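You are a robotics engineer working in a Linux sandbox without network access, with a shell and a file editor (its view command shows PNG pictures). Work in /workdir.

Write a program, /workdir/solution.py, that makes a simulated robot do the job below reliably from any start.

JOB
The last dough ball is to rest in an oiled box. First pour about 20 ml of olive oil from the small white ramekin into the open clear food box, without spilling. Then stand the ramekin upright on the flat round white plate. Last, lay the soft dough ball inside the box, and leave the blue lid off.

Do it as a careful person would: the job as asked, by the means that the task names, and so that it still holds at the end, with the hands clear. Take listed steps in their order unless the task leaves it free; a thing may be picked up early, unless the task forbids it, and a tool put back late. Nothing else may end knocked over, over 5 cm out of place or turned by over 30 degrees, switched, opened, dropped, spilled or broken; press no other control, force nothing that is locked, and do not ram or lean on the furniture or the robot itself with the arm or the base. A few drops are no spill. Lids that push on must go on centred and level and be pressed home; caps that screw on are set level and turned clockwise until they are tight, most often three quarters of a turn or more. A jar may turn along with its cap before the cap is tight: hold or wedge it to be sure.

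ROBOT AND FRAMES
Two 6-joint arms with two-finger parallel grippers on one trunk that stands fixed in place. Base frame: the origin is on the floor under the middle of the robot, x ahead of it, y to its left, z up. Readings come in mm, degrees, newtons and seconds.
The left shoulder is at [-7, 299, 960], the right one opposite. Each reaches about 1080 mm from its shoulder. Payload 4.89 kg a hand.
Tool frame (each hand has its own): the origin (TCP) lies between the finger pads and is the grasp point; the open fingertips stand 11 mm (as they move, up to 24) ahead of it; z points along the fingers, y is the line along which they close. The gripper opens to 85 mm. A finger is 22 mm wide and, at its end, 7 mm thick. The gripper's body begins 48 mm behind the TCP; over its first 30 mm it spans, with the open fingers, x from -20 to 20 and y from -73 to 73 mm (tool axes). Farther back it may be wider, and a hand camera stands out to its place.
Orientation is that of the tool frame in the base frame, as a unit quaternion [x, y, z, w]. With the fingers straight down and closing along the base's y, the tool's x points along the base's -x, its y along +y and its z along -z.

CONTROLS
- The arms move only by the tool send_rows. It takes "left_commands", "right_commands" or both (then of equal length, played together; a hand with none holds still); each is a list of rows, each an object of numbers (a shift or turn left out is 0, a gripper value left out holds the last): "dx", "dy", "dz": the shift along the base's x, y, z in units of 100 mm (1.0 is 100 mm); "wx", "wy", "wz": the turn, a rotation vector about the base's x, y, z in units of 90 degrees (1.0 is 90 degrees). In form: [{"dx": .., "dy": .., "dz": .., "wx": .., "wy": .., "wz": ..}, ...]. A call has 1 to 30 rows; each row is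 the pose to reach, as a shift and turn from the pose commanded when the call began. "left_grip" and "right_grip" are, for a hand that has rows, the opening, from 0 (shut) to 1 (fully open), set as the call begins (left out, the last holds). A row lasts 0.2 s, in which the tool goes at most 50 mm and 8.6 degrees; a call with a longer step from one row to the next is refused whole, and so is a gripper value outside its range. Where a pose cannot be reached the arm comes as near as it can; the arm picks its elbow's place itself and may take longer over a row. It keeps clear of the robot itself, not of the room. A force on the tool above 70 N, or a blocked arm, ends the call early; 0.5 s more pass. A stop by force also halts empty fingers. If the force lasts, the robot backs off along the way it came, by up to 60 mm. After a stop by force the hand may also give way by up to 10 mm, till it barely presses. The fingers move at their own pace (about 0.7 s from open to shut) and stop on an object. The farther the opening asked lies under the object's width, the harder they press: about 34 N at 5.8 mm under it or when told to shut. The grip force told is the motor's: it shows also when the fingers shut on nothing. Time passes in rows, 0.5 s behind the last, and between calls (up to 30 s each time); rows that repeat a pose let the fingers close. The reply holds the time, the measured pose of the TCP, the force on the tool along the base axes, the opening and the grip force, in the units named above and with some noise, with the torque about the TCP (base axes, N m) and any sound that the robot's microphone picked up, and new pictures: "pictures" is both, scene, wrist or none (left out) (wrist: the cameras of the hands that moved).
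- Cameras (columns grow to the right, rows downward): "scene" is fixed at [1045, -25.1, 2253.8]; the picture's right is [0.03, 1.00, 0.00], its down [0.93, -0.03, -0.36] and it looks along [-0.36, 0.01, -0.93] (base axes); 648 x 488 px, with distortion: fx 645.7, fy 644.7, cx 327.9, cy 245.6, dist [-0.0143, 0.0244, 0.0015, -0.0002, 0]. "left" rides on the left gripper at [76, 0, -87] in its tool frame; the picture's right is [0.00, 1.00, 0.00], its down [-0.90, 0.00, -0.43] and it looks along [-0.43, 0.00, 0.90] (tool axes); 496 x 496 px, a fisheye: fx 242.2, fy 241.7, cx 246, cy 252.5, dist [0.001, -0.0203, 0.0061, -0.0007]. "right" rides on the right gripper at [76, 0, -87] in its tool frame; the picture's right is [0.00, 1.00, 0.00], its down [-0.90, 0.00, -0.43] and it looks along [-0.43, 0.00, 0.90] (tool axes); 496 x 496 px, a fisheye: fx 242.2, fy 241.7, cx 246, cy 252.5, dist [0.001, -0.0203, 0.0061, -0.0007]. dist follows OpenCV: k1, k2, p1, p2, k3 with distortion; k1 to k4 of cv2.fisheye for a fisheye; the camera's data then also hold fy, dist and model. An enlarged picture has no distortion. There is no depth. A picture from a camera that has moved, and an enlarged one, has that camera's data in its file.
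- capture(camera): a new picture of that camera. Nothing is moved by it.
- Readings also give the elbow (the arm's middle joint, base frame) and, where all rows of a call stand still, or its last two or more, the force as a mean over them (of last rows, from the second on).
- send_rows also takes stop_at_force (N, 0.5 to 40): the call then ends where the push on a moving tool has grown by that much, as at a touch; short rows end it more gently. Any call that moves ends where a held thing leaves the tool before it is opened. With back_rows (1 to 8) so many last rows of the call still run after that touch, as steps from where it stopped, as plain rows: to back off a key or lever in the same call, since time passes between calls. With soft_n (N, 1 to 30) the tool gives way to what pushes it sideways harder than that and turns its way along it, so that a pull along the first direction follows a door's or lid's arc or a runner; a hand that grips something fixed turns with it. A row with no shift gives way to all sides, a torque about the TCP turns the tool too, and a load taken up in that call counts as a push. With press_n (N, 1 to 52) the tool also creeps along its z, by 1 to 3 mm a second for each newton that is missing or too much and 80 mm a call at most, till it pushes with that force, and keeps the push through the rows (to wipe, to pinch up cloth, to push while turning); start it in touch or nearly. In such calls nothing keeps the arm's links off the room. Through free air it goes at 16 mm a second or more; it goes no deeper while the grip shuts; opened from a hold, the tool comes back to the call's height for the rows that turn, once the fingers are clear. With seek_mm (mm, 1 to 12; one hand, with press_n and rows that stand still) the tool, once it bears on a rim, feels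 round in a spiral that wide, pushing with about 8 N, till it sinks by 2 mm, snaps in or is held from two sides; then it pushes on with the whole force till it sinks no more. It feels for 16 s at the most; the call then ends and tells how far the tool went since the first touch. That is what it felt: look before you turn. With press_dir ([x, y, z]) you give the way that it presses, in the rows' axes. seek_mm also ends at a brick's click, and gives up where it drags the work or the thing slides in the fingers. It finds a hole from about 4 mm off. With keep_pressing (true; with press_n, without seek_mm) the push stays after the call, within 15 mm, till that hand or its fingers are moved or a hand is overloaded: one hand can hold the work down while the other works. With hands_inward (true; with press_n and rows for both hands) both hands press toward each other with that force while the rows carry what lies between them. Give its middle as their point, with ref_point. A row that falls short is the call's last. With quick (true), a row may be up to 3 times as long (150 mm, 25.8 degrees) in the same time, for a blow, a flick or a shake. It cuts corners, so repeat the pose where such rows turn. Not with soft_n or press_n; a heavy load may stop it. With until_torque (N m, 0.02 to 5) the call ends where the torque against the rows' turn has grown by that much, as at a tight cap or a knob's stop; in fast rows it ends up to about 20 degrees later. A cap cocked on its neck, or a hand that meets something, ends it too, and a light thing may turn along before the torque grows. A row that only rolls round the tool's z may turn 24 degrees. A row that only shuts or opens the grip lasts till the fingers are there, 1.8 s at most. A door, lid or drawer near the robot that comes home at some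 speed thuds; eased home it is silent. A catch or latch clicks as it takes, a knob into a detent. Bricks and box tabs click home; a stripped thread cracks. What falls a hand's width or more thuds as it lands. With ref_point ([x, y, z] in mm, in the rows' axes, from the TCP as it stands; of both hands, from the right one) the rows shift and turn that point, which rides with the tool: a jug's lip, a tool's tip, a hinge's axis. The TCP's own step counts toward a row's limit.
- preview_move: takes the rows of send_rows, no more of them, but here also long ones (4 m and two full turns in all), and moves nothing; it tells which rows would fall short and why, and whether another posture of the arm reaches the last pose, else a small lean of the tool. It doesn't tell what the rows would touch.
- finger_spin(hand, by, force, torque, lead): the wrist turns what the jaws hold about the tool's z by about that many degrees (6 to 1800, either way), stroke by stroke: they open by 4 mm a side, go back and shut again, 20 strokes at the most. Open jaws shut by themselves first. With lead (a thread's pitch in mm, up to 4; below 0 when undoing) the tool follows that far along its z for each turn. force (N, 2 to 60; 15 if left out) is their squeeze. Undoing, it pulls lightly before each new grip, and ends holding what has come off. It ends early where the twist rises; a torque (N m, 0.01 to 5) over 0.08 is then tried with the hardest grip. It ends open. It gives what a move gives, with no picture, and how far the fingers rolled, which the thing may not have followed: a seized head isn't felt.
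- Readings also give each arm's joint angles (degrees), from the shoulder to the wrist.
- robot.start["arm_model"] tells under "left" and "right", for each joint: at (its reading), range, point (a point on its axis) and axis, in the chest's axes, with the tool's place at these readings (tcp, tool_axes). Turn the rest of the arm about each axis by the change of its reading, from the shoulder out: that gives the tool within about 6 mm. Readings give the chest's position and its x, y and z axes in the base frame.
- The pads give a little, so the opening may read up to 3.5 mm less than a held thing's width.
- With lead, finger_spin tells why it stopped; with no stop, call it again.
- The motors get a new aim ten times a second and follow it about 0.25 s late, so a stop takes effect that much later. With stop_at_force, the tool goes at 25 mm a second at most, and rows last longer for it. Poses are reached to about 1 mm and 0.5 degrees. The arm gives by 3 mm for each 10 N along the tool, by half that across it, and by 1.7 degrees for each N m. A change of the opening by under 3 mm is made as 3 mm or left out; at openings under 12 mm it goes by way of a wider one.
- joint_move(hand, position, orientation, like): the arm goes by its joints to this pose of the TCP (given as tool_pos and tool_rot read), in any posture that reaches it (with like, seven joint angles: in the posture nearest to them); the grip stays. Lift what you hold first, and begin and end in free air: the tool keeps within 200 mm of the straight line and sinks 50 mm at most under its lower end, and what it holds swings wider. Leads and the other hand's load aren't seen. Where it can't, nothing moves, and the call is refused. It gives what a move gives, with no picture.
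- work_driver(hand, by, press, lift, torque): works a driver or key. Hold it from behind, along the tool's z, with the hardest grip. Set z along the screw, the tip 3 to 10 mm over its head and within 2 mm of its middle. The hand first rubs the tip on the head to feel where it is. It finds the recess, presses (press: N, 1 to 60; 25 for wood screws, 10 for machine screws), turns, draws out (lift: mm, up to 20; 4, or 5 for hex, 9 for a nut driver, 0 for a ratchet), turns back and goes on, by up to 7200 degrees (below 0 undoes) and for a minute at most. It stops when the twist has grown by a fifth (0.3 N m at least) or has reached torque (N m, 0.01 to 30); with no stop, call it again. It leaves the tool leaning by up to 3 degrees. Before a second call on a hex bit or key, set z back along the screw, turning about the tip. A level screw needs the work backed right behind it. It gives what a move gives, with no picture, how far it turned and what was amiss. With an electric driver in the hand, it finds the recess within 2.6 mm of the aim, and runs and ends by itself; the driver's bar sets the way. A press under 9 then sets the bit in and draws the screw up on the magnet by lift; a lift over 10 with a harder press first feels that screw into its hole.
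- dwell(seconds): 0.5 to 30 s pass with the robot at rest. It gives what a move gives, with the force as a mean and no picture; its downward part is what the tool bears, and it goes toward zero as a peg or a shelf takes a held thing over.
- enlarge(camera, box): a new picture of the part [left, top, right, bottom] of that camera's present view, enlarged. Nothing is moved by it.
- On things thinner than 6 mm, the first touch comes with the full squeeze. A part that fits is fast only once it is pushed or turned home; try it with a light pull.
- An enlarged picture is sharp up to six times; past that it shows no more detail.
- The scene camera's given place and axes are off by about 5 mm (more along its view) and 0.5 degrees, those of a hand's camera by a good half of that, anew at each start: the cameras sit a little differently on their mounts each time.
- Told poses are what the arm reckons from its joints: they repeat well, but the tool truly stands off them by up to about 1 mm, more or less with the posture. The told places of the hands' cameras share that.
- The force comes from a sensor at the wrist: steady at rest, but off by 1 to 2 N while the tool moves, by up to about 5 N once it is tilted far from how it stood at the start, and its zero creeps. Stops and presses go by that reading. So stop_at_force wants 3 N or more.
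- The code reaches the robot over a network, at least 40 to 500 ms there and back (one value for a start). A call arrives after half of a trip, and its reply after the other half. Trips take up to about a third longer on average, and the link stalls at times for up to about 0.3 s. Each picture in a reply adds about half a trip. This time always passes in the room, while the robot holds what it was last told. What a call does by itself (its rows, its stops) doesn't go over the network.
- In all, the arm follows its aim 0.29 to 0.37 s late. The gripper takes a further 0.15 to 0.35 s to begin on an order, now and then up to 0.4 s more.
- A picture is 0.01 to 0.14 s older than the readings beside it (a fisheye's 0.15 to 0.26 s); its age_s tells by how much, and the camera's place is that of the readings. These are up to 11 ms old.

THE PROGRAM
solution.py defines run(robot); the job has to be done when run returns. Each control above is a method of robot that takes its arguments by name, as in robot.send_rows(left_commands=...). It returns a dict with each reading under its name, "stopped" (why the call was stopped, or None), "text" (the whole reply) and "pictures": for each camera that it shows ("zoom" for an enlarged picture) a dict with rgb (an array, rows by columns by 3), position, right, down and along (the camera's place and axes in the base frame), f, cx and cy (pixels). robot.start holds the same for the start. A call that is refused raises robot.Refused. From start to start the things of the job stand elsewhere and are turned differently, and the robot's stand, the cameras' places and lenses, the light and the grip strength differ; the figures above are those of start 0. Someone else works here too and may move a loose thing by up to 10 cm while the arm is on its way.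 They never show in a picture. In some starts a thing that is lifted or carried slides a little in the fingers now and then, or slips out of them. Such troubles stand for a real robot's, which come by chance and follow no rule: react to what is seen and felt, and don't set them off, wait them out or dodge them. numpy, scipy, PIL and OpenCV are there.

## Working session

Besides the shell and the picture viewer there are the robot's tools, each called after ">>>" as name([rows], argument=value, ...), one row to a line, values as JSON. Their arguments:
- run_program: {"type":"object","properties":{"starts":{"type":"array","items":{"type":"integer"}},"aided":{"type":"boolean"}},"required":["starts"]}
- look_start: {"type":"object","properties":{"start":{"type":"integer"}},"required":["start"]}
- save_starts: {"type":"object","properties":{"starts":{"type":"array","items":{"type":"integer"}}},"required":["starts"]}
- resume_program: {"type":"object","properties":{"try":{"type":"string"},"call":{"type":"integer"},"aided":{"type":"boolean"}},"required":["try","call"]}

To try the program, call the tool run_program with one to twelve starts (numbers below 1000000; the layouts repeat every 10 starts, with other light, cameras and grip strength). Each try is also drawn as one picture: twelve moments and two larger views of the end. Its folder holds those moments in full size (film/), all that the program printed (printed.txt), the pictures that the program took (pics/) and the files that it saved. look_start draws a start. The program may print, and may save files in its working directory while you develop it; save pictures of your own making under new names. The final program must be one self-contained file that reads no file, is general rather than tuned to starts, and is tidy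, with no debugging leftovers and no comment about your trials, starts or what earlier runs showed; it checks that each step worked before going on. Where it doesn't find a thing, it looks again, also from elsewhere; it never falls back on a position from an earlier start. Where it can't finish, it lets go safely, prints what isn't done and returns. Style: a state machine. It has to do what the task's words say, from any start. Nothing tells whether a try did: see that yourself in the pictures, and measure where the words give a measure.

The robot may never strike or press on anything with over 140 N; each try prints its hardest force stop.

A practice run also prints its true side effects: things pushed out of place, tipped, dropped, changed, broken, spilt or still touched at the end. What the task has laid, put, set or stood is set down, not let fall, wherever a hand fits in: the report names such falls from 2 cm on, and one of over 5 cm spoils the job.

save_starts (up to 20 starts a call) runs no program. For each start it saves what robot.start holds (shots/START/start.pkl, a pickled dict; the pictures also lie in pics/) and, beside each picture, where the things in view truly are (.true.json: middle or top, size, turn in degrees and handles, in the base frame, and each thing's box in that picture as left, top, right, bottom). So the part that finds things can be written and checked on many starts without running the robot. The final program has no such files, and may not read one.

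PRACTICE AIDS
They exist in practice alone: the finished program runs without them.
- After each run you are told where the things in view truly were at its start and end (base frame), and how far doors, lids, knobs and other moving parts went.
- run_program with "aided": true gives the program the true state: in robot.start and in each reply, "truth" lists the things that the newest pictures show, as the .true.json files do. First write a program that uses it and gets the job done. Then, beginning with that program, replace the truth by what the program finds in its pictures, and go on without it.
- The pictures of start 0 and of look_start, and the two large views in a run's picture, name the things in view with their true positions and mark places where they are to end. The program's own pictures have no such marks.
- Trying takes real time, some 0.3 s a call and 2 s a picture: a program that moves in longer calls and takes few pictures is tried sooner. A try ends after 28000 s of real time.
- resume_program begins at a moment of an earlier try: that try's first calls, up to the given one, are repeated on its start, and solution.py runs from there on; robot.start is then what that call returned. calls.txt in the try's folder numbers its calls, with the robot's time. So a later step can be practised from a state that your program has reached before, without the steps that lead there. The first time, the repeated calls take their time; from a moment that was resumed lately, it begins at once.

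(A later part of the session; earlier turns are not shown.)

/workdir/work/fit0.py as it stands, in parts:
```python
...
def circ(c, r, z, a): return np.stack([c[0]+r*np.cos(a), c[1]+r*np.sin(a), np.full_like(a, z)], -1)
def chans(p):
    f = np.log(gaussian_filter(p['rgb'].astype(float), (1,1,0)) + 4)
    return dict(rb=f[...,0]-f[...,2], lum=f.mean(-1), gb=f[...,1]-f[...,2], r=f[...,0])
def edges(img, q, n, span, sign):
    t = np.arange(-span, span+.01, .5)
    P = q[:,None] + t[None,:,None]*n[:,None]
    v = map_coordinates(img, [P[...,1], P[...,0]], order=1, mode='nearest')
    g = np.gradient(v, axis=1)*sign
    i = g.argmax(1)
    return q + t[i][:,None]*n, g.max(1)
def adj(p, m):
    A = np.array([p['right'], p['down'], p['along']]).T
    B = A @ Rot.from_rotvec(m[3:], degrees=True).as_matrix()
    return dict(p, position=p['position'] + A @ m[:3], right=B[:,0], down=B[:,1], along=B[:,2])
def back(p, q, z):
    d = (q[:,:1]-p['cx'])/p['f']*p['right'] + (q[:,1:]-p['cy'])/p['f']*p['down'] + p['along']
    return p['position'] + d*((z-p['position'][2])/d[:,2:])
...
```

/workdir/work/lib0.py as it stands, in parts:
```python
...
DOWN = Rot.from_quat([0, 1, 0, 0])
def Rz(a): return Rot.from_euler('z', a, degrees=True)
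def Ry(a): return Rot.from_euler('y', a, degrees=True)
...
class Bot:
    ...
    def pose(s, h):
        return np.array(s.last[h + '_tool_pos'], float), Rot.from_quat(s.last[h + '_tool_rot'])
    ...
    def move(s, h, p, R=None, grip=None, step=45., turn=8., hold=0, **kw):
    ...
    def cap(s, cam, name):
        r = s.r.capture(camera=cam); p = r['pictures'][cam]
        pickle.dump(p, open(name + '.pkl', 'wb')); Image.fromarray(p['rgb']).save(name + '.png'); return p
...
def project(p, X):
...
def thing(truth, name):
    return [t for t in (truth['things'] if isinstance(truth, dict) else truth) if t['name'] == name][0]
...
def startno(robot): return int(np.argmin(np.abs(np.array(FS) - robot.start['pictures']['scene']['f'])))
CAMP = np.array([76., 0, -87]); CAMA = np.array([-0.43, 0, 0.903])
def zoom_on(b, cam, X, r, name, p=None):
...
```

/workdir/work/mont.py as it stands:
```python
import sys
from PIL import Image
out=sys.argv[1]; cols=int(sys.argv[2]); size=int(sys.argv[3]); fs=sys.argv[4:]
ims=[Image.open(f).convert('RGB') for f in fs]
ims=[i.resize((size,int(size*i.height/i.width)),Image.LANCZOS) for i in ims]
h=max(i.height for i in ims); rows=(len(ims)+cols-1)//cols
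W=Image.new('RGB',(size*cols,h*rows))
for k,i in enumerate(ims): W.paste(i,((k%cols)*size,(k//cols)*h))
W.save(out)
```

View /workdir/work/a.png

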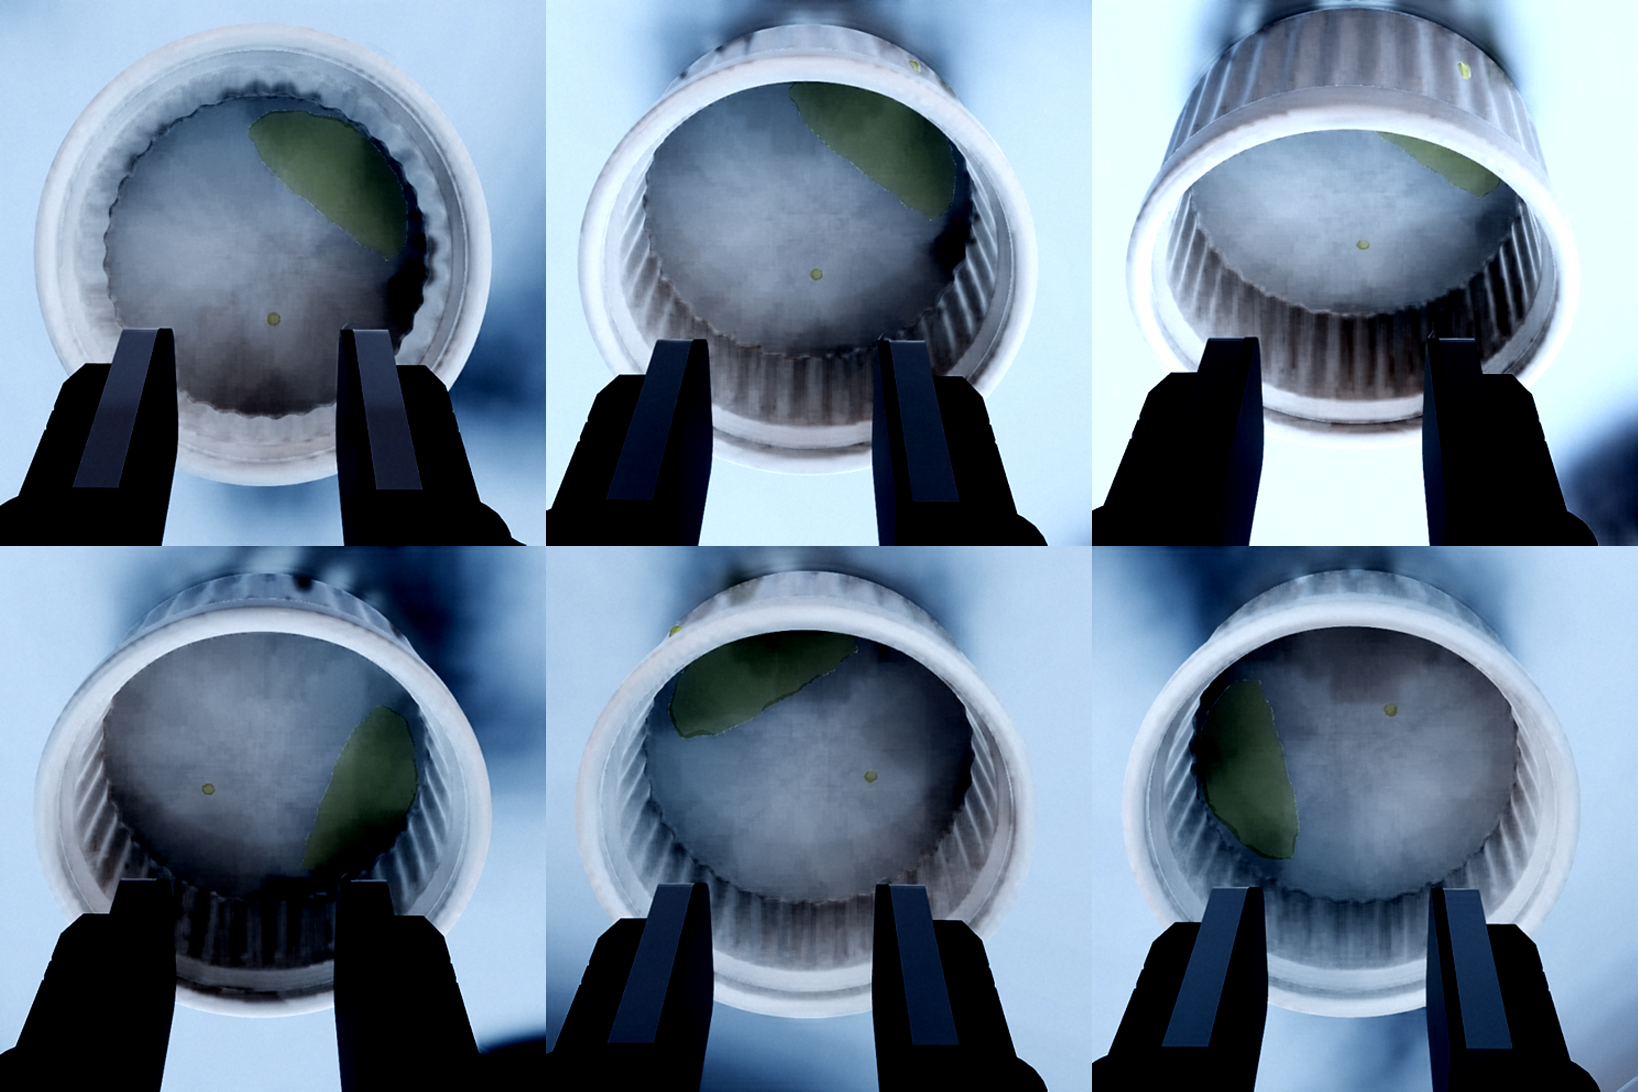

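```bash
cd /workdir; cat > work/prof.py <<'EOF'
import sys; sys.path.insert(0,'work')
from fit0 import *
V = [pickle.load(open(f'runs/006_start0/v{i}.pkl','rb')) for i in range(6)]
E = [pickle.load(open(f'runs/007_start0/e{i}.pkl','rb')) for i in range(6)]
S=546
drop=[(274,319),(816-S,274),(1363-2*S,245),(208,789-S),(870-S,776-S),(1390-2*S,709-S)]
drop=[(np.array(d)+.5)/1.1-.5 for d in drop]
# contours: name, chan, sign, rel-range, r, z, rho
K=[('out','rb',-1,(-1,.2),43.0,944.,1.5),('in','r',1,(.6,1),41.2,944,-1.5),('oil','r',1,(-1,-.2),38,917,0),('bot','r',1,(.85,1),39.5,902,0),('floor','r',0,(-1,0),37,909,0),('line','ridge',0,(-1,-.1),40.5,940,0),('step','r',1,(-1,-.5),39,934,0)]
x=np.r_[2.4,3.99,1.32,-0.11,0.24,-0.4, 680,9, 680,9,909, np.concatenate([k[4:6] for k in K])]
a=np.linspace(0,2*np.pi,150,endpoint=False)
def model(pp,c,k,x,aa):
    r,z=x[11+2*k:13+2*k]; X=circ(c,r,z,aa); q=project(pp,X); t=project(pp,circ(c,r,z,aa+.01))-q; t/=np.linalg.norm(t,axis=1)[:,None]
    n=np.c_[t[:,1],-t[:,0]]; n*=np.sign(((q-q.mean(0) if False else q-project(pp,np.r_[c,z]))*n).sum(1))[:,None]
    return q+n*(K[k][6]*pp['f']/((X-pp['position'])@pp['along']))[:,None], n
for it,span in enumerate((8,6,4,3,3)):
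    obs=[]
    for j,p in enumerate(V+E):
        ch=chans(p); c=(679,12) if j<6 else x[6:8]
        pp=adj(p,x[:6]); az=np.arctan2(*(pp['position'][:2]-c)[::-1]); off=np.hypot(*(pp['position'][:2]-c)); rel=np.cos(a-az)
        for k,(nm,cn,sg,(lo,hi),*_) in enumerate(K):
            if nm=='oil' and j>=6 or nm=='floor' and j<6: continue
            m=(rel>=lo)&(rel<=hi)
            if off<30: m=np.full(len(a),nm in('out','oil','floor'))
            if not m.any(): continue
            aa=a[m]; q,n=model(pp,c,k,x,aa)
            ok=map_coordinates(gaussian_filter((p['rgb'].mean(2)<95)*1.,6),q.T[::-1],order=1)<.02 if j>=6 else np.ones(len(q),bool)
            aa,q,n=aa[ok],q[ok],n[ok]
            if cn=='ridge':
                t=np.arange(-span,span+.01,.5); P=q[:,None]+t[None,:,None]*n[:,None]
                im=ch['lum']-gaussian_filter(ch['lum'],2); e=q+t[map_coordinates(im,[P[...,1],P[...,0]],order=1).argmin(1)][:,None]*n
            elif sg==0:
                e1,g1=edges(ch[cn],q,n,span,1); e2,g2=edges(ch[cn],q,n,span,-1); e=np.where((g1>g2)[:,None],e1,e2)
            else: e,g=edges(ch[cn],q,n,span,sg)
            obs.append((j,p,k,aa,e))
    def res(x,split=False):
        o=[]
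        for j,p,k,aa,e in obs:
            q,n=model(adj(p,x[:6]),(679,12) if j<6 else x[6:8],k,x,aa); o.append(((e-q)*n).sum(1))
        d=[project(adj(p,x[:6]),x[8:11])-dd for p,dd in zip(E,drop)]
        if split: return o,d
        return np.r_[np.concatenate(o),np.repeat(np.concatenate(d),5),np.repeat([(x[12]-944.3)*2,(x[11]-43.0)*2],30)]
    x=least_squares(res,x,loss='soft_l1',f_scale=.7).x
print(x[:11].round(2))
o,d=res(x,True); print(np.round(d,1))
for k,kk in enumerate(K): print(kk[0],x[11+2*k:13+2*k].round(2),np.round([np.median(oo) for oo,ob in zip(o,obs) if ob[2]==k],1), np.median(np.abs(np.concatenate([oo for oo,ob in zip(o,obs) if ob[2]==k]))).round(2))
ims=[]
for j in (0,2,3,6,8,10):
    p=(V+E)[j]; im=p['rgb'].copy()
    for jj,_,k,aa,e in obs:
        if jj==j:
            q,n=model(adj(p,x[:6]),(679,12) if j<6 else x[6:8],k,x,aa)
            for u in q: cv2.circle(im,tuple(np.round(u).astype(int).tolist()),1,(255,0,0),-1)
    ims.append(im)
Image.fromarray(np.vstack([np.hstack(ims[:3]),np.hstack(ims[3:])])).save('work/a.png')
EOF
python3 work/prof.py
```

```text
[  2.29   3.83   1.61  -0.12   0.27  -0.85 680.09   9.38 694.73  11.43 908.51]
[[-1.1 -1.4]
 [ 0.2 -0.4]
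 [-0.1  0.2]
 [-0.7  0.5]
 [ 0.5 -1.3]
 [ 0.3  0.2]]
out [ 43.   945.12] [ 0.  -0.5 -1.  -0.  -0.5  1.5 -0.  -0.5  0.5 -0.5  1.   0.5] 1.01
in [ 40.72 942.75] [ 2.   0.3  0.2 -0.  -0.5  1.  -0.5  0.4 -1.   1. ] 1.04
oil [ 37.96 916.87] [-0.  -0.2 -0.5  0.   0.5  2. ] 0.99
bot [ 39.56 904.7 ] [ 1.3  0.7 -1.7 -0.2  1.2 -0.7 -0.5 -1.5 -0.7  1.8] 1.85
floor [ 37.75 908.7 ] [-0.1 -0.   0.6 -1.5  0.5 -0.5] 1.09
line [ 41.57 941.06] [-1.  -1.   2.8 -1.   1.  -0.4  0.1  1.   0.5  0.5] 1.97
step [ 38.82 936.27] [-0.5 -0.5 -0.5 -0.5  1.5  0.5  0.5 -1.   0.4  0.4] 0.95
```

View /workdir/work/a.png

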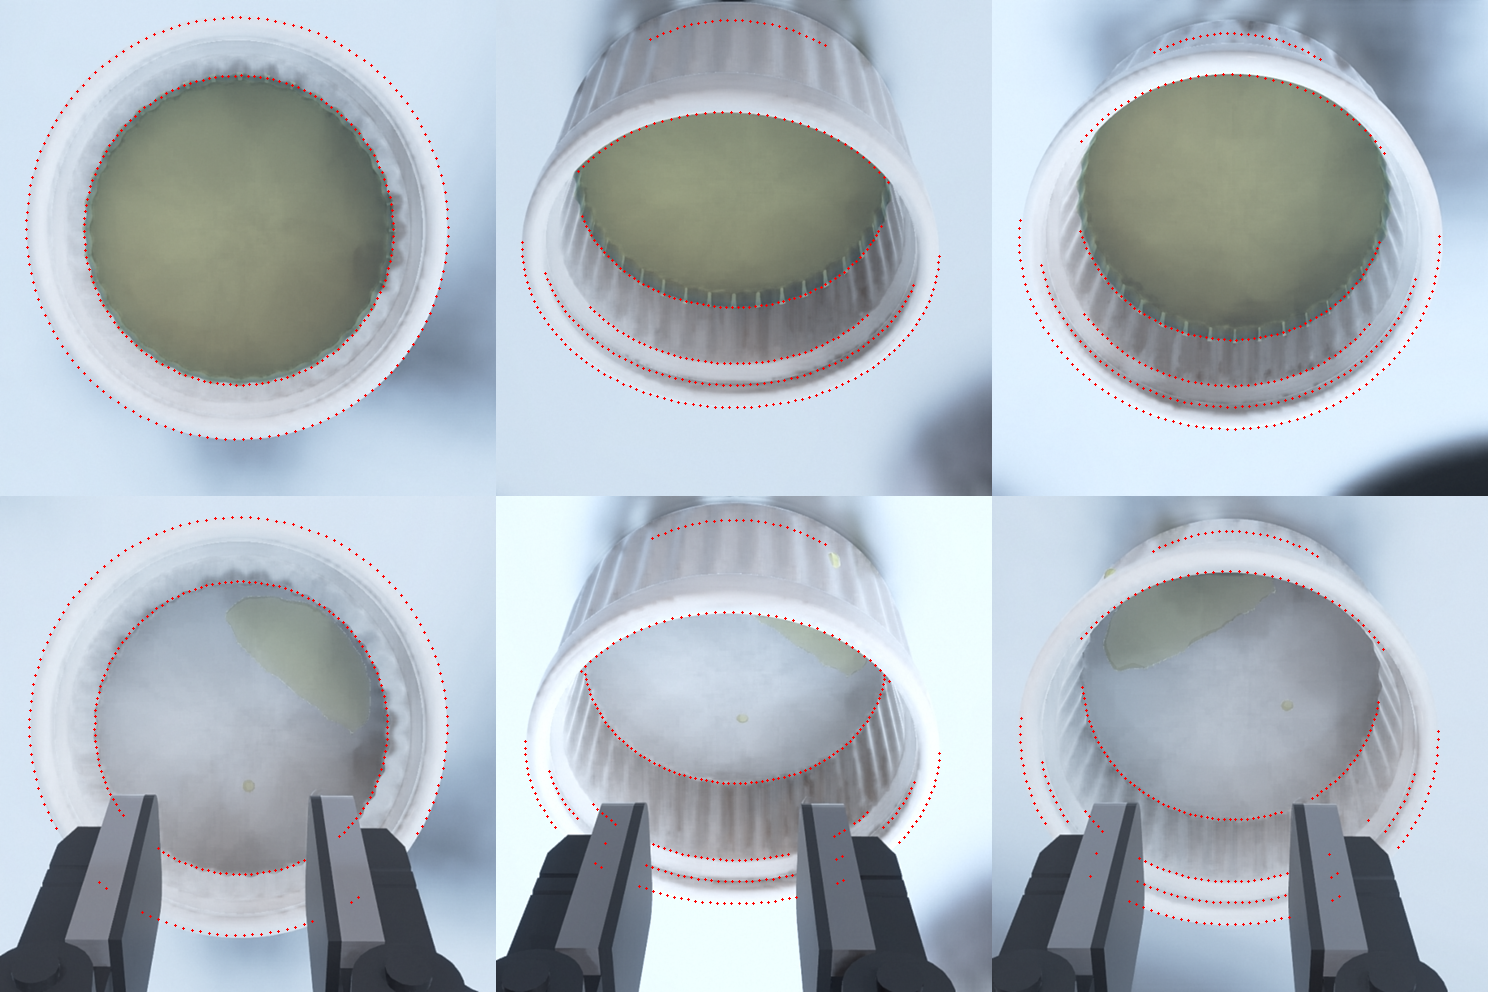

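```bash
cd /workdir; cat work/lib0.py > solution.py; cat >> solution.py <<'EOF'

def run(robot):
    b = Bot(robot)
    T = robot.start['truth']
    pickle.dump(T, open('truth.pkl', 'wb'))
    ram, bx, pl, do = (np.array(thing(T, n)['centre']) for n in ('oil ramekin', 'food box', 'side plate', 'dough ball'))
    sc = robot.start['pictures']['scene']
    pickle.dump(sc, open('s_full.pkl', 'wb'))
    zoom_on(b, 'scene', bx, 200, 's_box', sc)
    def aim(h, X, dist, yaw, off, lean):
        R = Rz(yaw) * Ry(-lean) * DOWN
        d = Rz(yaw).apply([np.sin(np.radians(off)), 0, -np.cos(np.radians(off))])
        b.move(h, X - d * dist - R.apply(CAMP), R, hold=1)
        e = np.linalg.norm(b.pose(h)[0] - (X - d * dist - R.apply(CAMP)))
        if e > 4: print('short', h, e)
    def shot(h, X, r, n):
        p = b.cap(h, n + '_f'); zoom_on(b, h, X, r, n, p)
    aim('left', pl, 300, 0, 10, 0); shot('left', pl, 150, 'l_plate')
    aim('right', bx, 320, 0, 10, 0); shot('right', bx, 150, 'r_box')
    aim('right', do, 260, 0, 15, 0); shot('right', do, 120, 'r_dough')
    aim('right', bx, 470, 80, 42, 22); shot('right', bx, 170, 'r_obs')
    aim('left', bx, 470, -80, 42, 22); shot('left', bx, 170, 'l_obs')
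    if startno(robot) == 0:
        for box in ([300, 200, 400, 300], [250, 150, 420, 320], [100, 50, 200, 120], [196, 202, 296, 302]):
            z = robot.enlarge(camera='left', box=box)['pictures']['zoom']; print(box, z['f'], z['cx'], z['cy'])
EOF
```

```text
(no output)
```

>>> run_program(starts=[0,21,22,23,24,25,26,27,28,29], aided=true)

```text
start 0: the program ran to its end; ended at 20 s after 20 calls; force stops 0; side effects: none; picture: runs/008_start0/film.png
truly, at the start (base frame, mm): oil ramekin middle [679.0, 12.0, 923.0], turned 70.0 degrees; food box middle [607.0, -184.0, 934.0], turned -2.0 degrees; side plate middle [650.0, 230.0, 910.0], turned -90.0 degrees; dough ball middle [885.0, -229.0, 917.0]
truly, at the end (base frame, mm): oil ramekin middle [679.0, 12.0, 923.0], turned 70.0 degrees; food box middle [607.0, -184.0, 934.0], turned -2.0 degrees; side plate middle [650.0, 230.0, 910.0], turned -90.0 degrees; dough ball middle [885.0, -229.0, 917.0]; lid middle [650.0, -450.0, 918.0], turned -90.0 degrees
truly, parts that move: kitchen scale tare button slides from 0 (shut) to 2 (open) mm: -0 at the start, -0 to -0 on the way, -0 at the end
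short right 12.294957081714015
[300, 200, 400, 300] 936.6 -212.3 259.6
[250, 150, 420, 320] 524.7 -8.8 303.6
[100, 50, 200, 120] 618.9 628.9 877.2
[196, 202, 296, 302] 1165.3 247.8 250.3

start 21: the program ran to its end; ended at 18 s after 20 calls; force stops 0; side effects: none; picture: runs/008_start21/film.png
truly, at the start (base frame, mm): oil ramekin middle [590.0, 100.0, 923.0], turned -90.0 degrees; food box middle [535.0, -72.0, 934.0], turned 76.0 degrees; side plate middle [563.0, 269.0, 910.0], turned -83.0 degrees; dough ball middle [835.0, -179.0, 917.0]; basil sprig middle [762.0, 413.0, 997.0], turned -111.0 degrees; basil sprig middle [720.0, 476.0, 989.0], turned -85.0 degrees; basil sprig middle [753.0, 504.0, 999.0], turned -103.0 degrees; basil sprig middle [827.0, 443.0, 986.0], turned -92.0 degrees; lid middle [600.0, -400.0, 918.0], turned -90.0 degrees; wide glass middle [775.0, 466.0, 950.0], turned -90.0 degrees
truly, at the end (base frame, mm): oil ramekin middle [590.0, 100.0, 923.0], turned -90.0 degrees; food box middle [535.0, -72.0, 934.0], turned 76.0 degrees; side plate middle [563.0, 269.0, 910.0], turned -83.0 degrees; dough ball middle [835.0, -179.0, 917.0]; lid middle [600.0, -400.0, 918.0], turned -90.0 degrees; basil sprig middle [762.0, 413.0, 997.0], turned -111.0 degrees
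truly, parts that move: kitchen scale tare button slides from 0 (shut) to 2 (open) mm: -0 at the start, -0 to -0 on the way, -0 at the end
[300, 200, 400, 300] 936.6 -212.3 259.6
[250, 150, 420, 320] 524.7 -8.8 303.6
[100, 50, 200, 120] 618.9 628.9 877.2
[196, 202, 296, 302] 1165.3 247.8 250.3

start 22: the program ran to its end; ended at 15 s after 16 calls; force stops 0; side effects: none; picture: runs/008_start22/film.png
truly, at the start (base frame, mm): oil ramekin middle [666.0, 70.0, 923.0], turned -66.0 degrees; food box middle [653.0, -129.0, 934.0], turned -33.0 degrees; side plate middle [645.0, 308.0, 910.0], turned -90.0 degrees; dough ball middle [935.0, -229.0, 917.0]
truly, at the end (base frame, mm): oil ramekin middle [666.0, 70.0, 923.0], turned -66.0 degrees; food box middle [653.0, -129.0, 934.0], turned -33.0 degrees; side plate middle [645.0, 308.0, 910.0], turned -90.0 degrees; dough ball middle [935.0, -229.0, 917.0]; lid middle [700.0, -450.0, 918.0], turned -90.0 degrees; basil sprig middle [862.0, 363.0, 997.0], turned -111.0 degrees
short right 87.29513833846664

start 23: the program ran to its end; ended at 17 s after 16 calls; force stops 0; side effects: none; picture: runs/008_start23/film.png
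truly, at the start (base frame, mm): oil ramekin middle [736.0, 69.0, 923.0], turned 163.0 degrees; food box middle [686.0, -149.0, 934.0], turned 82.0 degrees; side plate middle [632.0, 326.0, 910.0], turned 87.0 degrees; dough ball middle [935.0, -279.0, 917.0]; lid middle [700.0, -500.0, 918.0], turned -90.0 degrees
truly, at the end (base frame, mm): oil ramekin middle [736.0, 69.0, 923.0], turned 163.0 degrees; food box middle [686.0, -149.0, 934.0], turned 82.0 degrees; side plate middle [632.0, 326.0, 910.0], turned 87.0 degrees; dough ball middle [935.0, -279.0, 917.0]; lid middle [700.0, -500.0, 918.0], turned -90.0 degrees; basil sprig middle [862.0, 313.0, 997.0], turned -111.0 degrees; basil sprig middle [820.0, 376.0, 989.0], turned -85.0 degrees
truly, parts that move: kitchen scale tare button slides from 0 (shut) to 2 (open) mm: -0 at the start, -0 to -0 on the way, -0 at the end
short right 81.78493027989734

start 24: the program ran to its end; ended at 16 s after 16 calls; force stops 0; side effects: none; picture: runs/008_start24/film.png
truly, at the start (base frame, mm): oil ramekin middle [682.0, 78.0, 923.0], turned 179.0 degrees; food box middle [591.0, -130.0, 934.0], turned -54.0 degrees; side plate middle [580.0, 417.0, 910.0], turned 174.0 degrees; dough ball middle [885.0, -179.0, 917.0]; lid middle [650.0, -400.0, 918.0], turned -90.0 degrees
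truly, at the end (base frame, mm): oil ramekin middle [682.0, 78.0, 923.0], turned 179.0 degrees; food box middle [591.0, -130.0, 934.0], turned -54.0 degrees; side plate middle [580.0, 417.0, 910.0], turned 174.0 degrees; dough ball middle [885.0, -179.0, 917.0]; lid middle [650.0, -400.0, 918.0], turned -90.0 degrees
truly, parts that move: kitchen scale tare button slides from 0 (shut) to 2 (open) mm: -0 at the start, -0 to -0 on the way, -0 at the end
short right 32.426633314694286

start 25: the program ran to its end; ended at 19 s after 16 calls; force stops 0; side effects: none; picture: runs/008_start25/film.png
truly, at the start (base frame, mm): oil ramekin middle [715.0, 61.0, 923.0], turned -57.0 degrees; food box middle [641.0, -173.0, 934.0], turned 168.0 degrees; side plate middle [641.0, 320.0, 910.0], turned 6.0 degrees; dough ball middle [935.0, -179.0, 917.0]
truly, at the end (base frame, mm): oil ramekin middle [715.0, 61.0, 923.0], turned -57.0 degrees; food box middle [641.0, -173.0, 934.0], turned 168.0 degrees; side plate middle [641.0, 320.0, 910.0], turned 6.0 degrees; dough ball middle [935.0, -179.0, 917.0]; lid middle [700.0, -400.0, 918.0], turned -90.0 degrees
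short right 91.32436312973502

start 26: the program ran to its end; ended at 23 s after 16 calls; force stops 0; side effects: none; picture: runs/008_start26/film.png
truly, at the start (base frame, mm): oil ramekin middle [642.0, -6.0, 923.0], turned 94.0 degrees; food box middle [639.0, -205.0, 934.0], turned 79.0 degrees; side plate middle [607.0, 240.0, 910.0], turned 89.0 degrees; dough ball middle [885.0, -229.0, 917.0]; lid middle [650.0, -450.0, 918.0], turned -90.0 degrees
truly, at the end (base frame, mm): oil ramekin middle [642.0, -6.0, 923.0], turned 94.0 degrees; food box middle [639.0, -205.0, 934.0], turned 79.0 degrees; side plate middle [607.0, 240.0, 910.0], turned 89.0 degrees; dough ball middle [885.0, -229.0, 917.0]; lid middle [650.0, -450.0, 918.0], turned -90.0 degrees
truly, parts that move: kitchen scale tare button slides from 0 (shut) to 2 (open) mm: -0 at the start, -0 to -0 on the way, -0 at the end
short right 11.322059608106441

start 27: the program ran to its end; ended at 18 s after 16 calls; force stops 0; side effects: none; picture: runs/008_start27/film.png
truly, at the start (base frame, mm): oil ramekin middle [615.0, -43.0, 923.0], turned 78.0 degrees; food box middle [547.0, -254.0, 934.0], turned 10.0 degrees; side plate middle [527.0, 199.0, 910.0], turned 96.0 degrees; dough ball middle [835.0, -279.0, 917.0]; lid middle [600.0, -500.0, 918.0], turned -90.0 degrees
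truly, at the end (base frame, mm): oil ramekin middle [615.0, -43.0, 923.0], turned 78.0 degrees; food box middle [547.0, -254.0, 934.0], turned 10.0 degrees; side plate middle [527.0, 199.0, 910.0], turned 96.0 degrees; dough ball middle [835.0, -279.0, 917.0]; lid middle [600.0, -500.0, 918.0], turned -90.0 degrees
truly, parts that move: kitchen scale tare button slides from 0 (shut) to 2 (open) mm: -0 at the start, -0 to -0 on the way, -0 at the end

start 28: the program ran to its end; ended at 22 s after 16 calls; force stops 0; side effects: none; picture: runs/008_start28/film.png
truly, at the start (base frame, mm): oil ramekin middle [547.0, 222.0, 923.0], turned -145.0 degrees; food box middle [527.0, -105.0, 934.0], turned -96.0 degrees; side plate middle [524.0, 447.0, 910.0], turned 93.0 degrees; dough ball middle [835.0, -179.0, 917.0]; basil sprig middle [762.0, 413.0, 997.0], turned -111.0 degrees; basil sprig middle [720.0, 476.0, 989.0], turned -85.0 degrees; basil sprig middle [753.0, 504.0, 999.0], turned -103.0 degrees; basil sprig middle [827.0, 444.0, 986.0], turned -92.0 degrees; wide glass middle [775.0, 466.0, 950.0], turned -90.0 degrees
truly, at the end (base frame, mm): oil ramekin middle [547.0, 222.0, 923.0], turned -145.0 degrees; food box middle [527.0, -105.0, 934.0], turned -96.0 degrees; side plate middle [524.0, 447.0, 910.0], turned 93.0 degrees; dough ball middle [835.0, -179.0, 917.0]; lid middle [600.0, -400.0, 918.0], turned -90.0 degrees
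truly, parts that move: kitchen scale tare button slides from 0 (shut) to 2 (open) mm: -0 at the start, -0 to -0 on the way, -0 at the end

start 29: the program ran to its end; ended at 19 s after 16 calls; force stops 0; side effects: none; picture: runs/008_start29/film.png
truly, at the start (base frame, mm): oil ramekin middle [676.0, -26.0, 923.0], turned 159.0 degrees; food box middle [609.0, -253.0, 934.0], turned 49.0 degrees; side plate middle [650.0, 180.0, 910.0], turned -90.0 degrees; dough ball middle [885.0, -279.0, 917.0]
truly, at the end (base frame, mm): oil ramekin middle [676.0, -26.0, 923.0], turned 159.0 degrees; food box middle [609.0, -253.0, 934.0], turned 49.0 degrees; side plate middle [650.0, 180.0, 910.0], turned -90.0 degrees; dough ball middle [885.0, -279.0, 917.0]; lid middle [650.0, -500.0, 918.0], turned -90.0 degrees
truly, parts that move: kitchen scale tare button slides from 0 (shut) to 2 (open) mm: -0 at the start, -0 to -0 on the way, -0 at the end
```

```bash
cd /workdir/runs; python3 ../work/mont.py ../work/a.png 6 270 $(for s in 21 22 24 26 28; do for f in s_box r_box r_obs l_obs l_plate r_dough; do echo 008_start$s/$f.png; done; done)
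```

```text
(no output)
```

View /workdir/work/a.png

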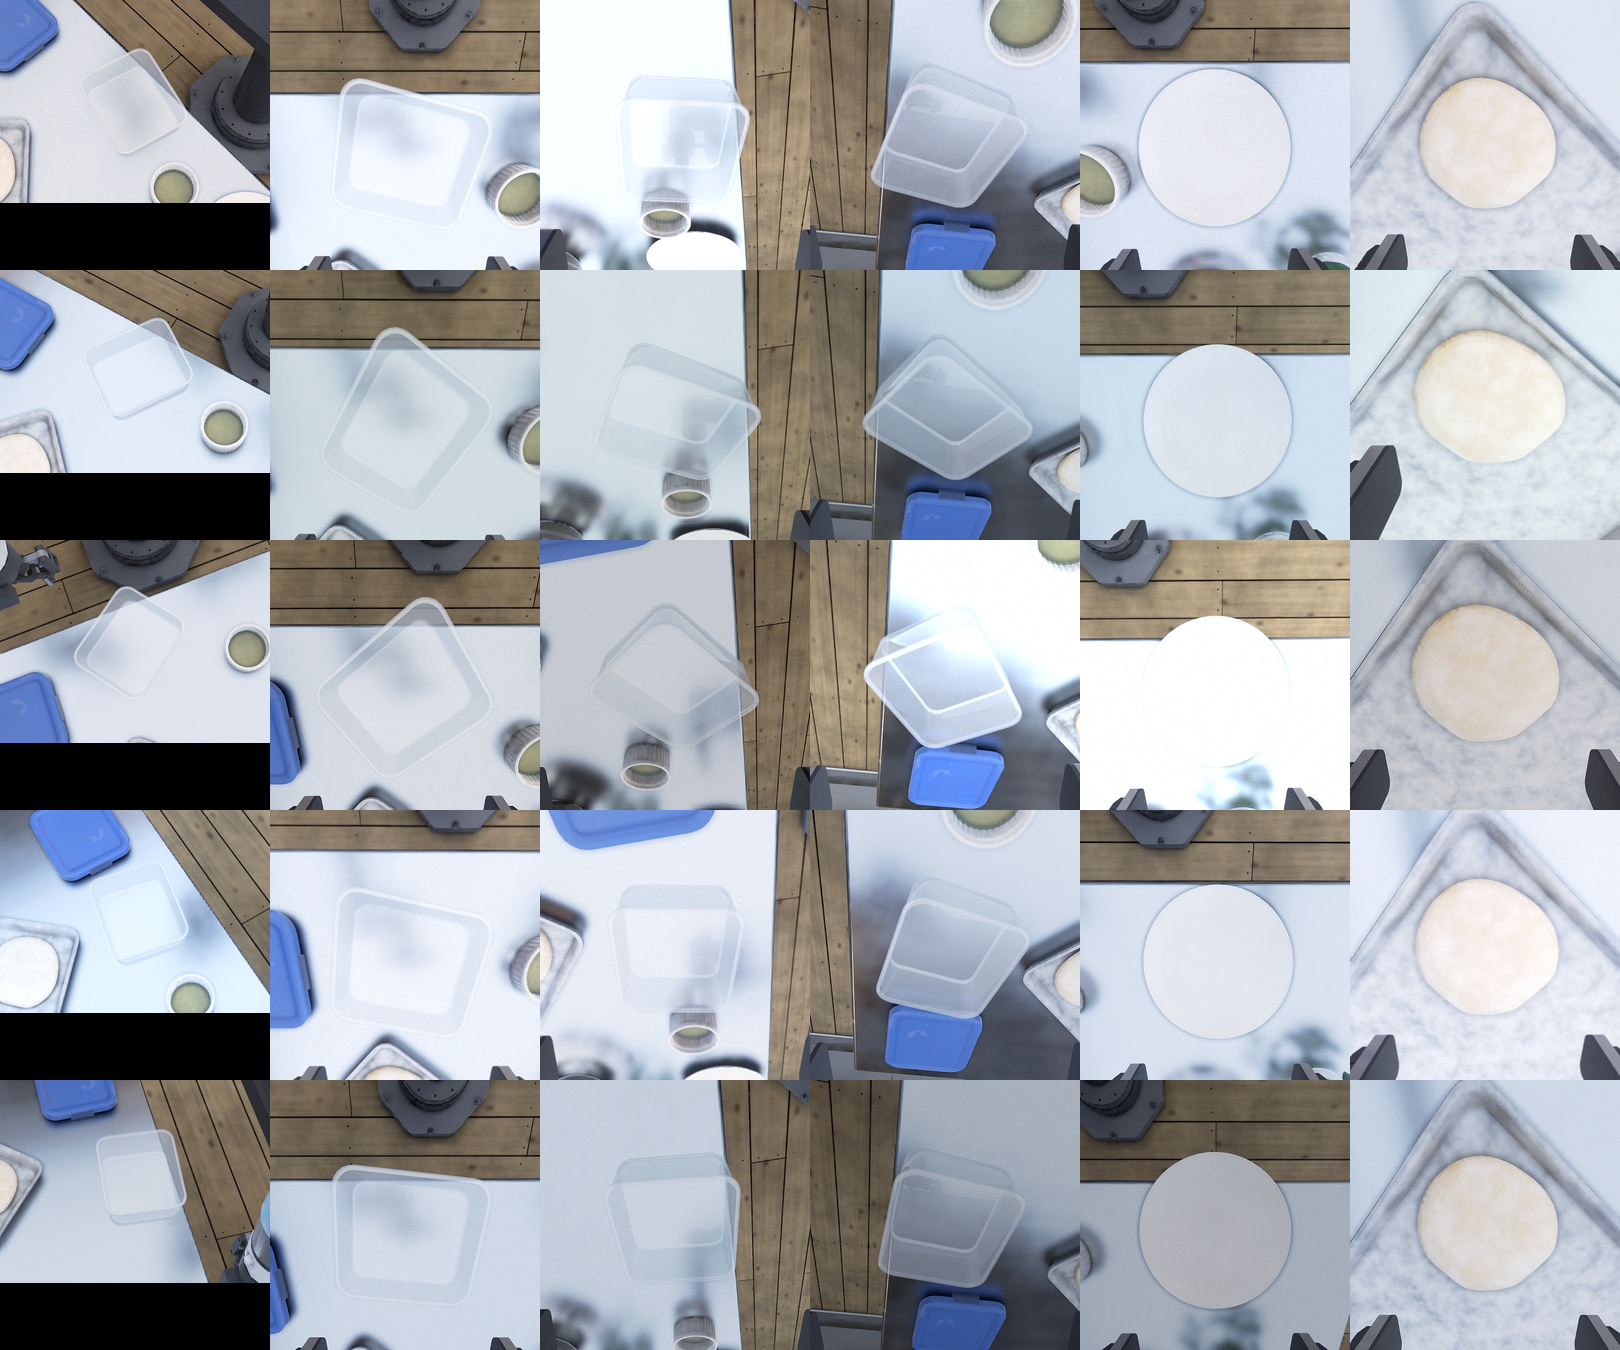

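```bash
cd /workdir; cat > work/expo.py <<'EOF'
import sys; sys.path.insert(0,'work')
from fit0 import *
for s in (0,21,22,23,24,25,26,27,28,29):
    out=[]
    for n in ('l_plate','l_obs','r_box','r_obs','r_dough'):
        z=pickle.load(open(f'runs/008_start{s}/{n}.pkl','rb')); f=pickle.load(open(f'runs/008_start{s}/{n}_f.pkl','rb'))
        u,v=np.meshgrid(np.arange(5,496,10),np.arange(5,496,10)); q=np.c_[u.ravel(),v.ravel()]
        X=back(z,q.astype(float),900); w=project(f,X)
        a=z['rgb'][q[:,1],q[:,0]].mean(1); b=map_coordinates(f['rgb'].mean(2),w.T[::-1],order=1)
        out.append('%s z%3d/%3d f%3d/%3d all%3d'%(n,a.mean(),np.percentile(a,80),b.mean(),np.percentile(b,80),f['rgb'].mean()))
    print(s,' | '.join(out))
EOF
python3 work/expo.py
```

```text
0 l_plate z197/227 f227/253 all141 | l_obs z159/233 f165/228 all111 | r_box z175/225 f195/241 all127 | r_obs z180/226 f182/219 all100 | r_dough z201/223 f208/231 all136
21 l_plate z188/233 f206/248 all137 | l_obs z150/218 f151/208 all103 | r_box z188/246 f195/245 all129 | r_obs z207/253 f199/237 all110 | r_dough z209/229 f237/254 all156
22 l_plate z179/225 f190/231 all123 | l_obs z145/209 f152/208 all100 | r_box z174/218 f183/223 all123 | r_obs z181/222 f208/245 all116 | r_dough z212/234 f212/234 all142
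23 l_plate z198/244 f204/244 all132 | l_obs z184/249 f188/241 all122 | r_box z216/247 f215/241 all137 | r_obs z217/250 f210/236 all114 | r_dough z209/231 f215/238 all146
24 l_plate z213/255 f222/254 all149 | l_obs z180/253 f199/254 all134 | r_box z166/220 f167/212 all109 | r_obs z159/202 f199/243 all110 | r_dough z185/206 f204/227 all135
25 l_plate z156/193 f176/212 all116 | l_obs z138/199 f153/209 all103 | r_box z170/223 f174/218 all115 | r_obs z166/212 f171/210 all 97 | r_dough z209/228 f203/221 all133
26 l_plate z189/229 f207/244 all138 | l_obs z157/217 f159/217 all105 | r_box z206/242 f212/241 all136 | r_obs z201/238 f230/254 all129 | r_dough z222/241 f226/246 all150
27 l_plate z180/231 f208/254 all141 | l_obs z161/229 f162/219 all109 | r_box z178/229 f178/219 all118 | r_obs z185/233 f198/238 all115 | r_dough z194/212 f198/215 all132
28 l_plate z134/175 f154/193 all 97 | l_obs z114/171 f123/171 all 81 | r_box z164/217 f179/229 all117 | r_obs z165/208 f194/235 all106 | r_dough z195/215 f197/217 all129
29 l_plate z174/204 f193/221 all122 | l_obs z148/214 f129/180 all 86 | r_box z206/254 f207/252 all136 | r_obs z191/238 f203/243 all114 | r_dough z218/239 f219/240 all144
```

```bash
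cd /workdir; cat work/lib0.py > solution.py; cat >> solution.py <<'EOF'

def run(robot):
    b = Bot(robot)
    T = robot.start['truth']
    ram, bx, pl, do = (np.array(thing(T, n)['centre']) for n in ('oil ramekin', 'food box', 'side plate', 'dough ball'))
    def aim(h, X, dist, yaw, off, lean):
        R = Rz(yaw) * Ry(-lean) * DOWN
        d = Rz(yaw).apply([np.sin(np.radians(off)), 0, -np.cos(np.radians(off))])
        b.move(h, X - d * dist - R.apply(CAMP), R, hold=1)
    aim('left', pl, 300, 0, 10, 0)
    def st(z): g = z['rgb'].mean(2); return '%d/%d/%d' % (g.mean(), np.median(g), np.percentile(g, 90))
    print([st(b.cap('left', 'f%d' % i)) for i in range(3)])
    p = b.cap('left', 'f')
    print([st(zoom_on(b, 'left', pl, 150, 'a%d' % i, p)) for i in range(3)])
    print([st(zoom_on(b, 'left', pl + [50, 0, 0], 105, 'b%d' % i, p)) for i in range(4)])
    print([st(zoom_on(b, 'left', pl + [60, 60, 0], 50, 'c%d' % i, p)) for i in range(2)])
    print([st(zoom_on(b, 'left', pl + [-200, 0, 0], 50, 'd%d' % i, p)) for i in range(2)])
    print([st(zoom_on(b, 'left', pl + [50, 0, 0], 105, 'e%d' % i, p)) for i in range(2)])
    print([st(b.cap('left', 'g%d' % i)) for i in range(3)])
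EOF
```

```text
(no output)
```

>>> run_program(starts=[24], aided=true)

```text
start 24: the program ran to its end; ended at 8 s after 21 calls; force stops 0; side effects: none; picture: runs/009_start24/film.png
truly, at the start (base frame, mm): oil ramekin middle [682.0, 78.0, 923.0], turned 179.0 degrees; food box middle [591.0, -130.0, 934.0], turned -54.0 degrees; side plate middle [580.0, 417.0, 910.0], turned 174.0 degrees; dough ball middle [885.0, -179.0, 917.0]; lid middle [650.0, -400.0, 918.0], turned -90.0 degrees
truly, at the end (base frame, mm): oil ramekin middle [682.0, 78.0, 923.0], turned 179.0 degrees; food box middle [591.0, -130.0, 934.0], turned -54.0 degrees; side plate middle [580.0, 417.0, 910.0], turned 174.0 degrees; dough ball middle [885.0, -179.0, 917.0]; basil sprig middle [770.0, 476.0, 989.0], turned -85.0 degrees; basil sprig middle [812.0, 413.0, 997.0], turned -111.0 degrees; basil sprig middle [803.0, 504.0, 999.0], turned -103.0 degrees; wide glass middle [825.0, 466.0, 950.0], turned -90.0 degrees; basil sprig middle [877.0, 443.0, 986.0], turned -92.0 degrees; basil sprig middle [873.0, 493.0, 995.0], turned -92.0 degrees; lid middle [650.0, -400.0, 918.0], turned -90.0 degrees; serving spoon middle [931.0, 299.0, 955.0], turned -87.0 degrees; flour bowl middle [935.0, 254.0, 940.0], turned -90.0 degrees
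['148/168/255', '148/168/255', '151/173/255']
['207/253/255', '210/253/255', '209/253/255']
['249/254/255', '250/254/255', '249/254/255', '249/254/255']
['251/254/255', '251/254/255']
['155/162/180', '144/151/167']
['247/254/255', '247/254/255']
['156/184/255', '145/161/255', '146/163/255']
```

```bash
cd /workdir; cat > work/boxo.py <<'EOF'
import sys; sys.path.insert(0,'work')
from fit0 import *
ims=[]
for s,n in ((22,'r_box'),(28,'r_box'),(22,'l_obs')):
    T=pickle.load(open(f'runs/008_start{s}/truth.pkl','rb')); t=thing(T,'food box')
    p=pickle.load(open(f'runs/008_start{s}/{n}.pkl','rb'))
    row=[]
    for z in (968,903):
        g=np.arange(-110,110.1,.5); X,Y=np.meshgrid(g,g); P=Rz(t['yaw']).apply(np.c_[X.ravel(),Y.ravel(),0*X.ravel()])+[*t['centre'][:2],z]
        q=project(p,P).reshape(len(g),len(g),2).astype(np.float32)
        o=cv2.remap(p['rgb'],q[...,0],q[...,1],cv2.INTER_CUBIC).astype(float)
        o=np.clip((o-np.median(o))*4+140,0,255).astype(np.uint8)
        for k in range(-100,101,10):
            i=int((k+110)*2); cv2.line(o,(i,216),(i,224),(255,0,0),1); cv2.line(o,(216,i),(224,i),(255,0,0),1)
        row.append(o)
    ims.append(np.vstack(row))
Image.fromarray(np.hstack(ims)).save('work/a.png')
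EOF
python3 work/boxo.py
```

```text
(no output)
```

View /workdir/work/a.png

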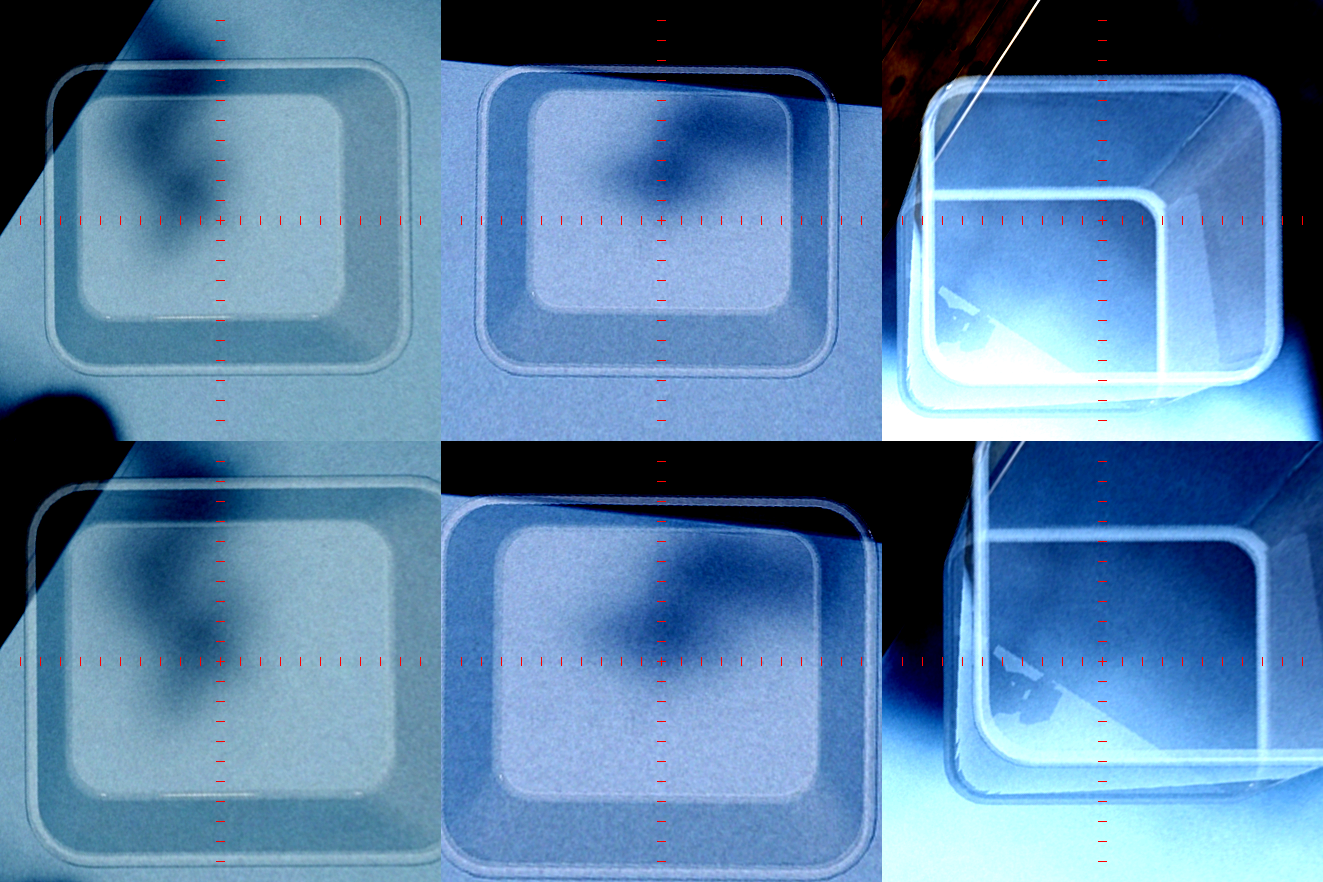

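>>> save_starts(starts=[20,21,22,23,24,25,26,27,28,29,30,31,32,33,34,35,36,37,38,39])

```text
shots/20: start.pkl, pics/000_scene.true.json, pics/000_right.true.json, pics/000_left.true.json
shots/21: start.pkl, pics/000_scene.true.json, pics/000_right.true.json, pics/000_left.true.json
shots/22: start.pkl, pics/000_scene.true.json, pics/000_right.true.json, pics/000_left.true.json
shots/23: start.pkl, pics/000_scene.true.json, pics/000_right.true.json, pics/000_left.true.json
shots/24: start.pkl, pics/000_scene.true.json, pics/000_right.true.json, pics/000_left.true.json
shots/25: start.pkl, pics/000_scene.true.json, pics/000_right.true.json, pics/000_left.true.json
shots/26: start.pkl, pics/000_scene.true.json, pics/000_right.true.json, pics/000_left.true.json
shots/27: start.pkl, pics/000_scene.true.json, pics/000_right.true.json, pics/000_left.true.json
shots/28: start.pkl, pics/000_scene.true.json, pics/000_right.true.json, pics/000_left.true.json
shots/29: start.pkl, pics/000_scene.true.json, pics/000_right.true.json, pics/000_left.true.json
shots/30: start.pkl, pics/000_scene.true.json, pics/000_right.true.json, pics/000_left.true.json
shots/31: start.pkl, pics/000_scene.true.json, pics/000_right.true.json, pics/000_left.true.json
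shots/32: start.pkl, pics/000_scene.true.json, pics/000_right.true.json, pics/000_left.true.json
shots/33: start.pkl, pics/000_scene.true.json, pics/000_right.true.json, pics/000_left.true.json
shots/34: start.pkl, pics/000_scene.true.json, pics/000_right.true.json, pics/000_left.true.json
shots/35: start.pkl, pics/000_scene.true.json, pics/000_right.true.json, pics/000_left.true.json
shots/36: start.pkl, pics/000_scene.true.json, pics/000_right.true.json, pics/000_left.true.json
shots/37: start.pkl, pics/000_scene.true.json, pics/000_right.true.json, pics/000_left.true.json
shots/38: start.pkl, pics/000_scene.true.json, pics/000_right.true.json, pics/000_left.true.json
shots/39: start.pkl, pics/000_scene.true.json, pics/000_right.true.json, pics/000_left.true.json
```

>>> save_starts(starts=[40,41,42,43,44,45,46,47,48,49,50,51,52,53,54,55,56,57,58,59])

```text
shots/40: start.pkl, pics/000_scene.true.json, pics/000_right.true.json, pics/000_left.true.json
shots/41: start.pkl, pics/000_scene.true.json, pics/000_right.true.json, pics/000_left.true.json
shots/42: start.pkl, pics/000_scene.true.json, pics/000_right.true.json, pics/000_left.true.json
shots/43: start.pkl, pics/000_scene.true.json, pics/000_right.true.json, pics/000_left.true.json
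shots/44: start.pkl, pics/000_scene.true.json, pics/000_right.true.json, pics/000_left.true.json
shots/45: start.pkl, pics/000_scene.true.json, pics/000_right.true.json, pics/000_left.true.json
shots/46: start.pkl, pics/000_scene.true.json, pics/000_right.true.json, pics/000_left.true.json
shots/47: start.pkl, pics/000_scene.true.json, pics/000_right.true.json, pics/000_left.true.json
shots/48: start.pkl, pics/000_scene.true.json, pics/000_right.true.json, pics/000_left.true.json
shots/49: start.pkl, pics/000_scene.true.json, pics/000_right.true.json, pics/000_left.true.json
shots/50: start.pkl, pics/000_scene.true.json, pics/000_right.true.json, pics/000_left.true.json
shots/51: start.pkl, pics/000_scene.true.json, pics/000_right.true.json, pics/000_left.true.json
shots/52: start.pkl, pics/000_scene.true.json, pics/000_right.true.json, pics/000_left.true.json
shots/53: start.pkl, pics/000_scene.true.json, pics/000_right.true.json, pics/000_left.true.json
shots/54: start.pkl, pics/000_scene.true.json, pics/000_right.true.json, pics/000_left.true.json
shots/55: start.pkl, pics/000_scene.true.json, pics/000_right.true.json, pics/000_left.true.json
shots/56: start.pkl, pics/000_scene.true.json, pics/000_right.true.json, pics/000_left.true.json
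shots/57: start.pkl, pics/000_scene.true.json, pics/000_right.true.json, pics/000_left.true.json
shots/58: start.pkl, pics/000_scene.true.json, pics/000_right.true.json, pics/000_left.true.json
shots/59: start.pkl, pics/000_scene.true.json, pics/000_right.true.json, pics/000_left.true.json
```

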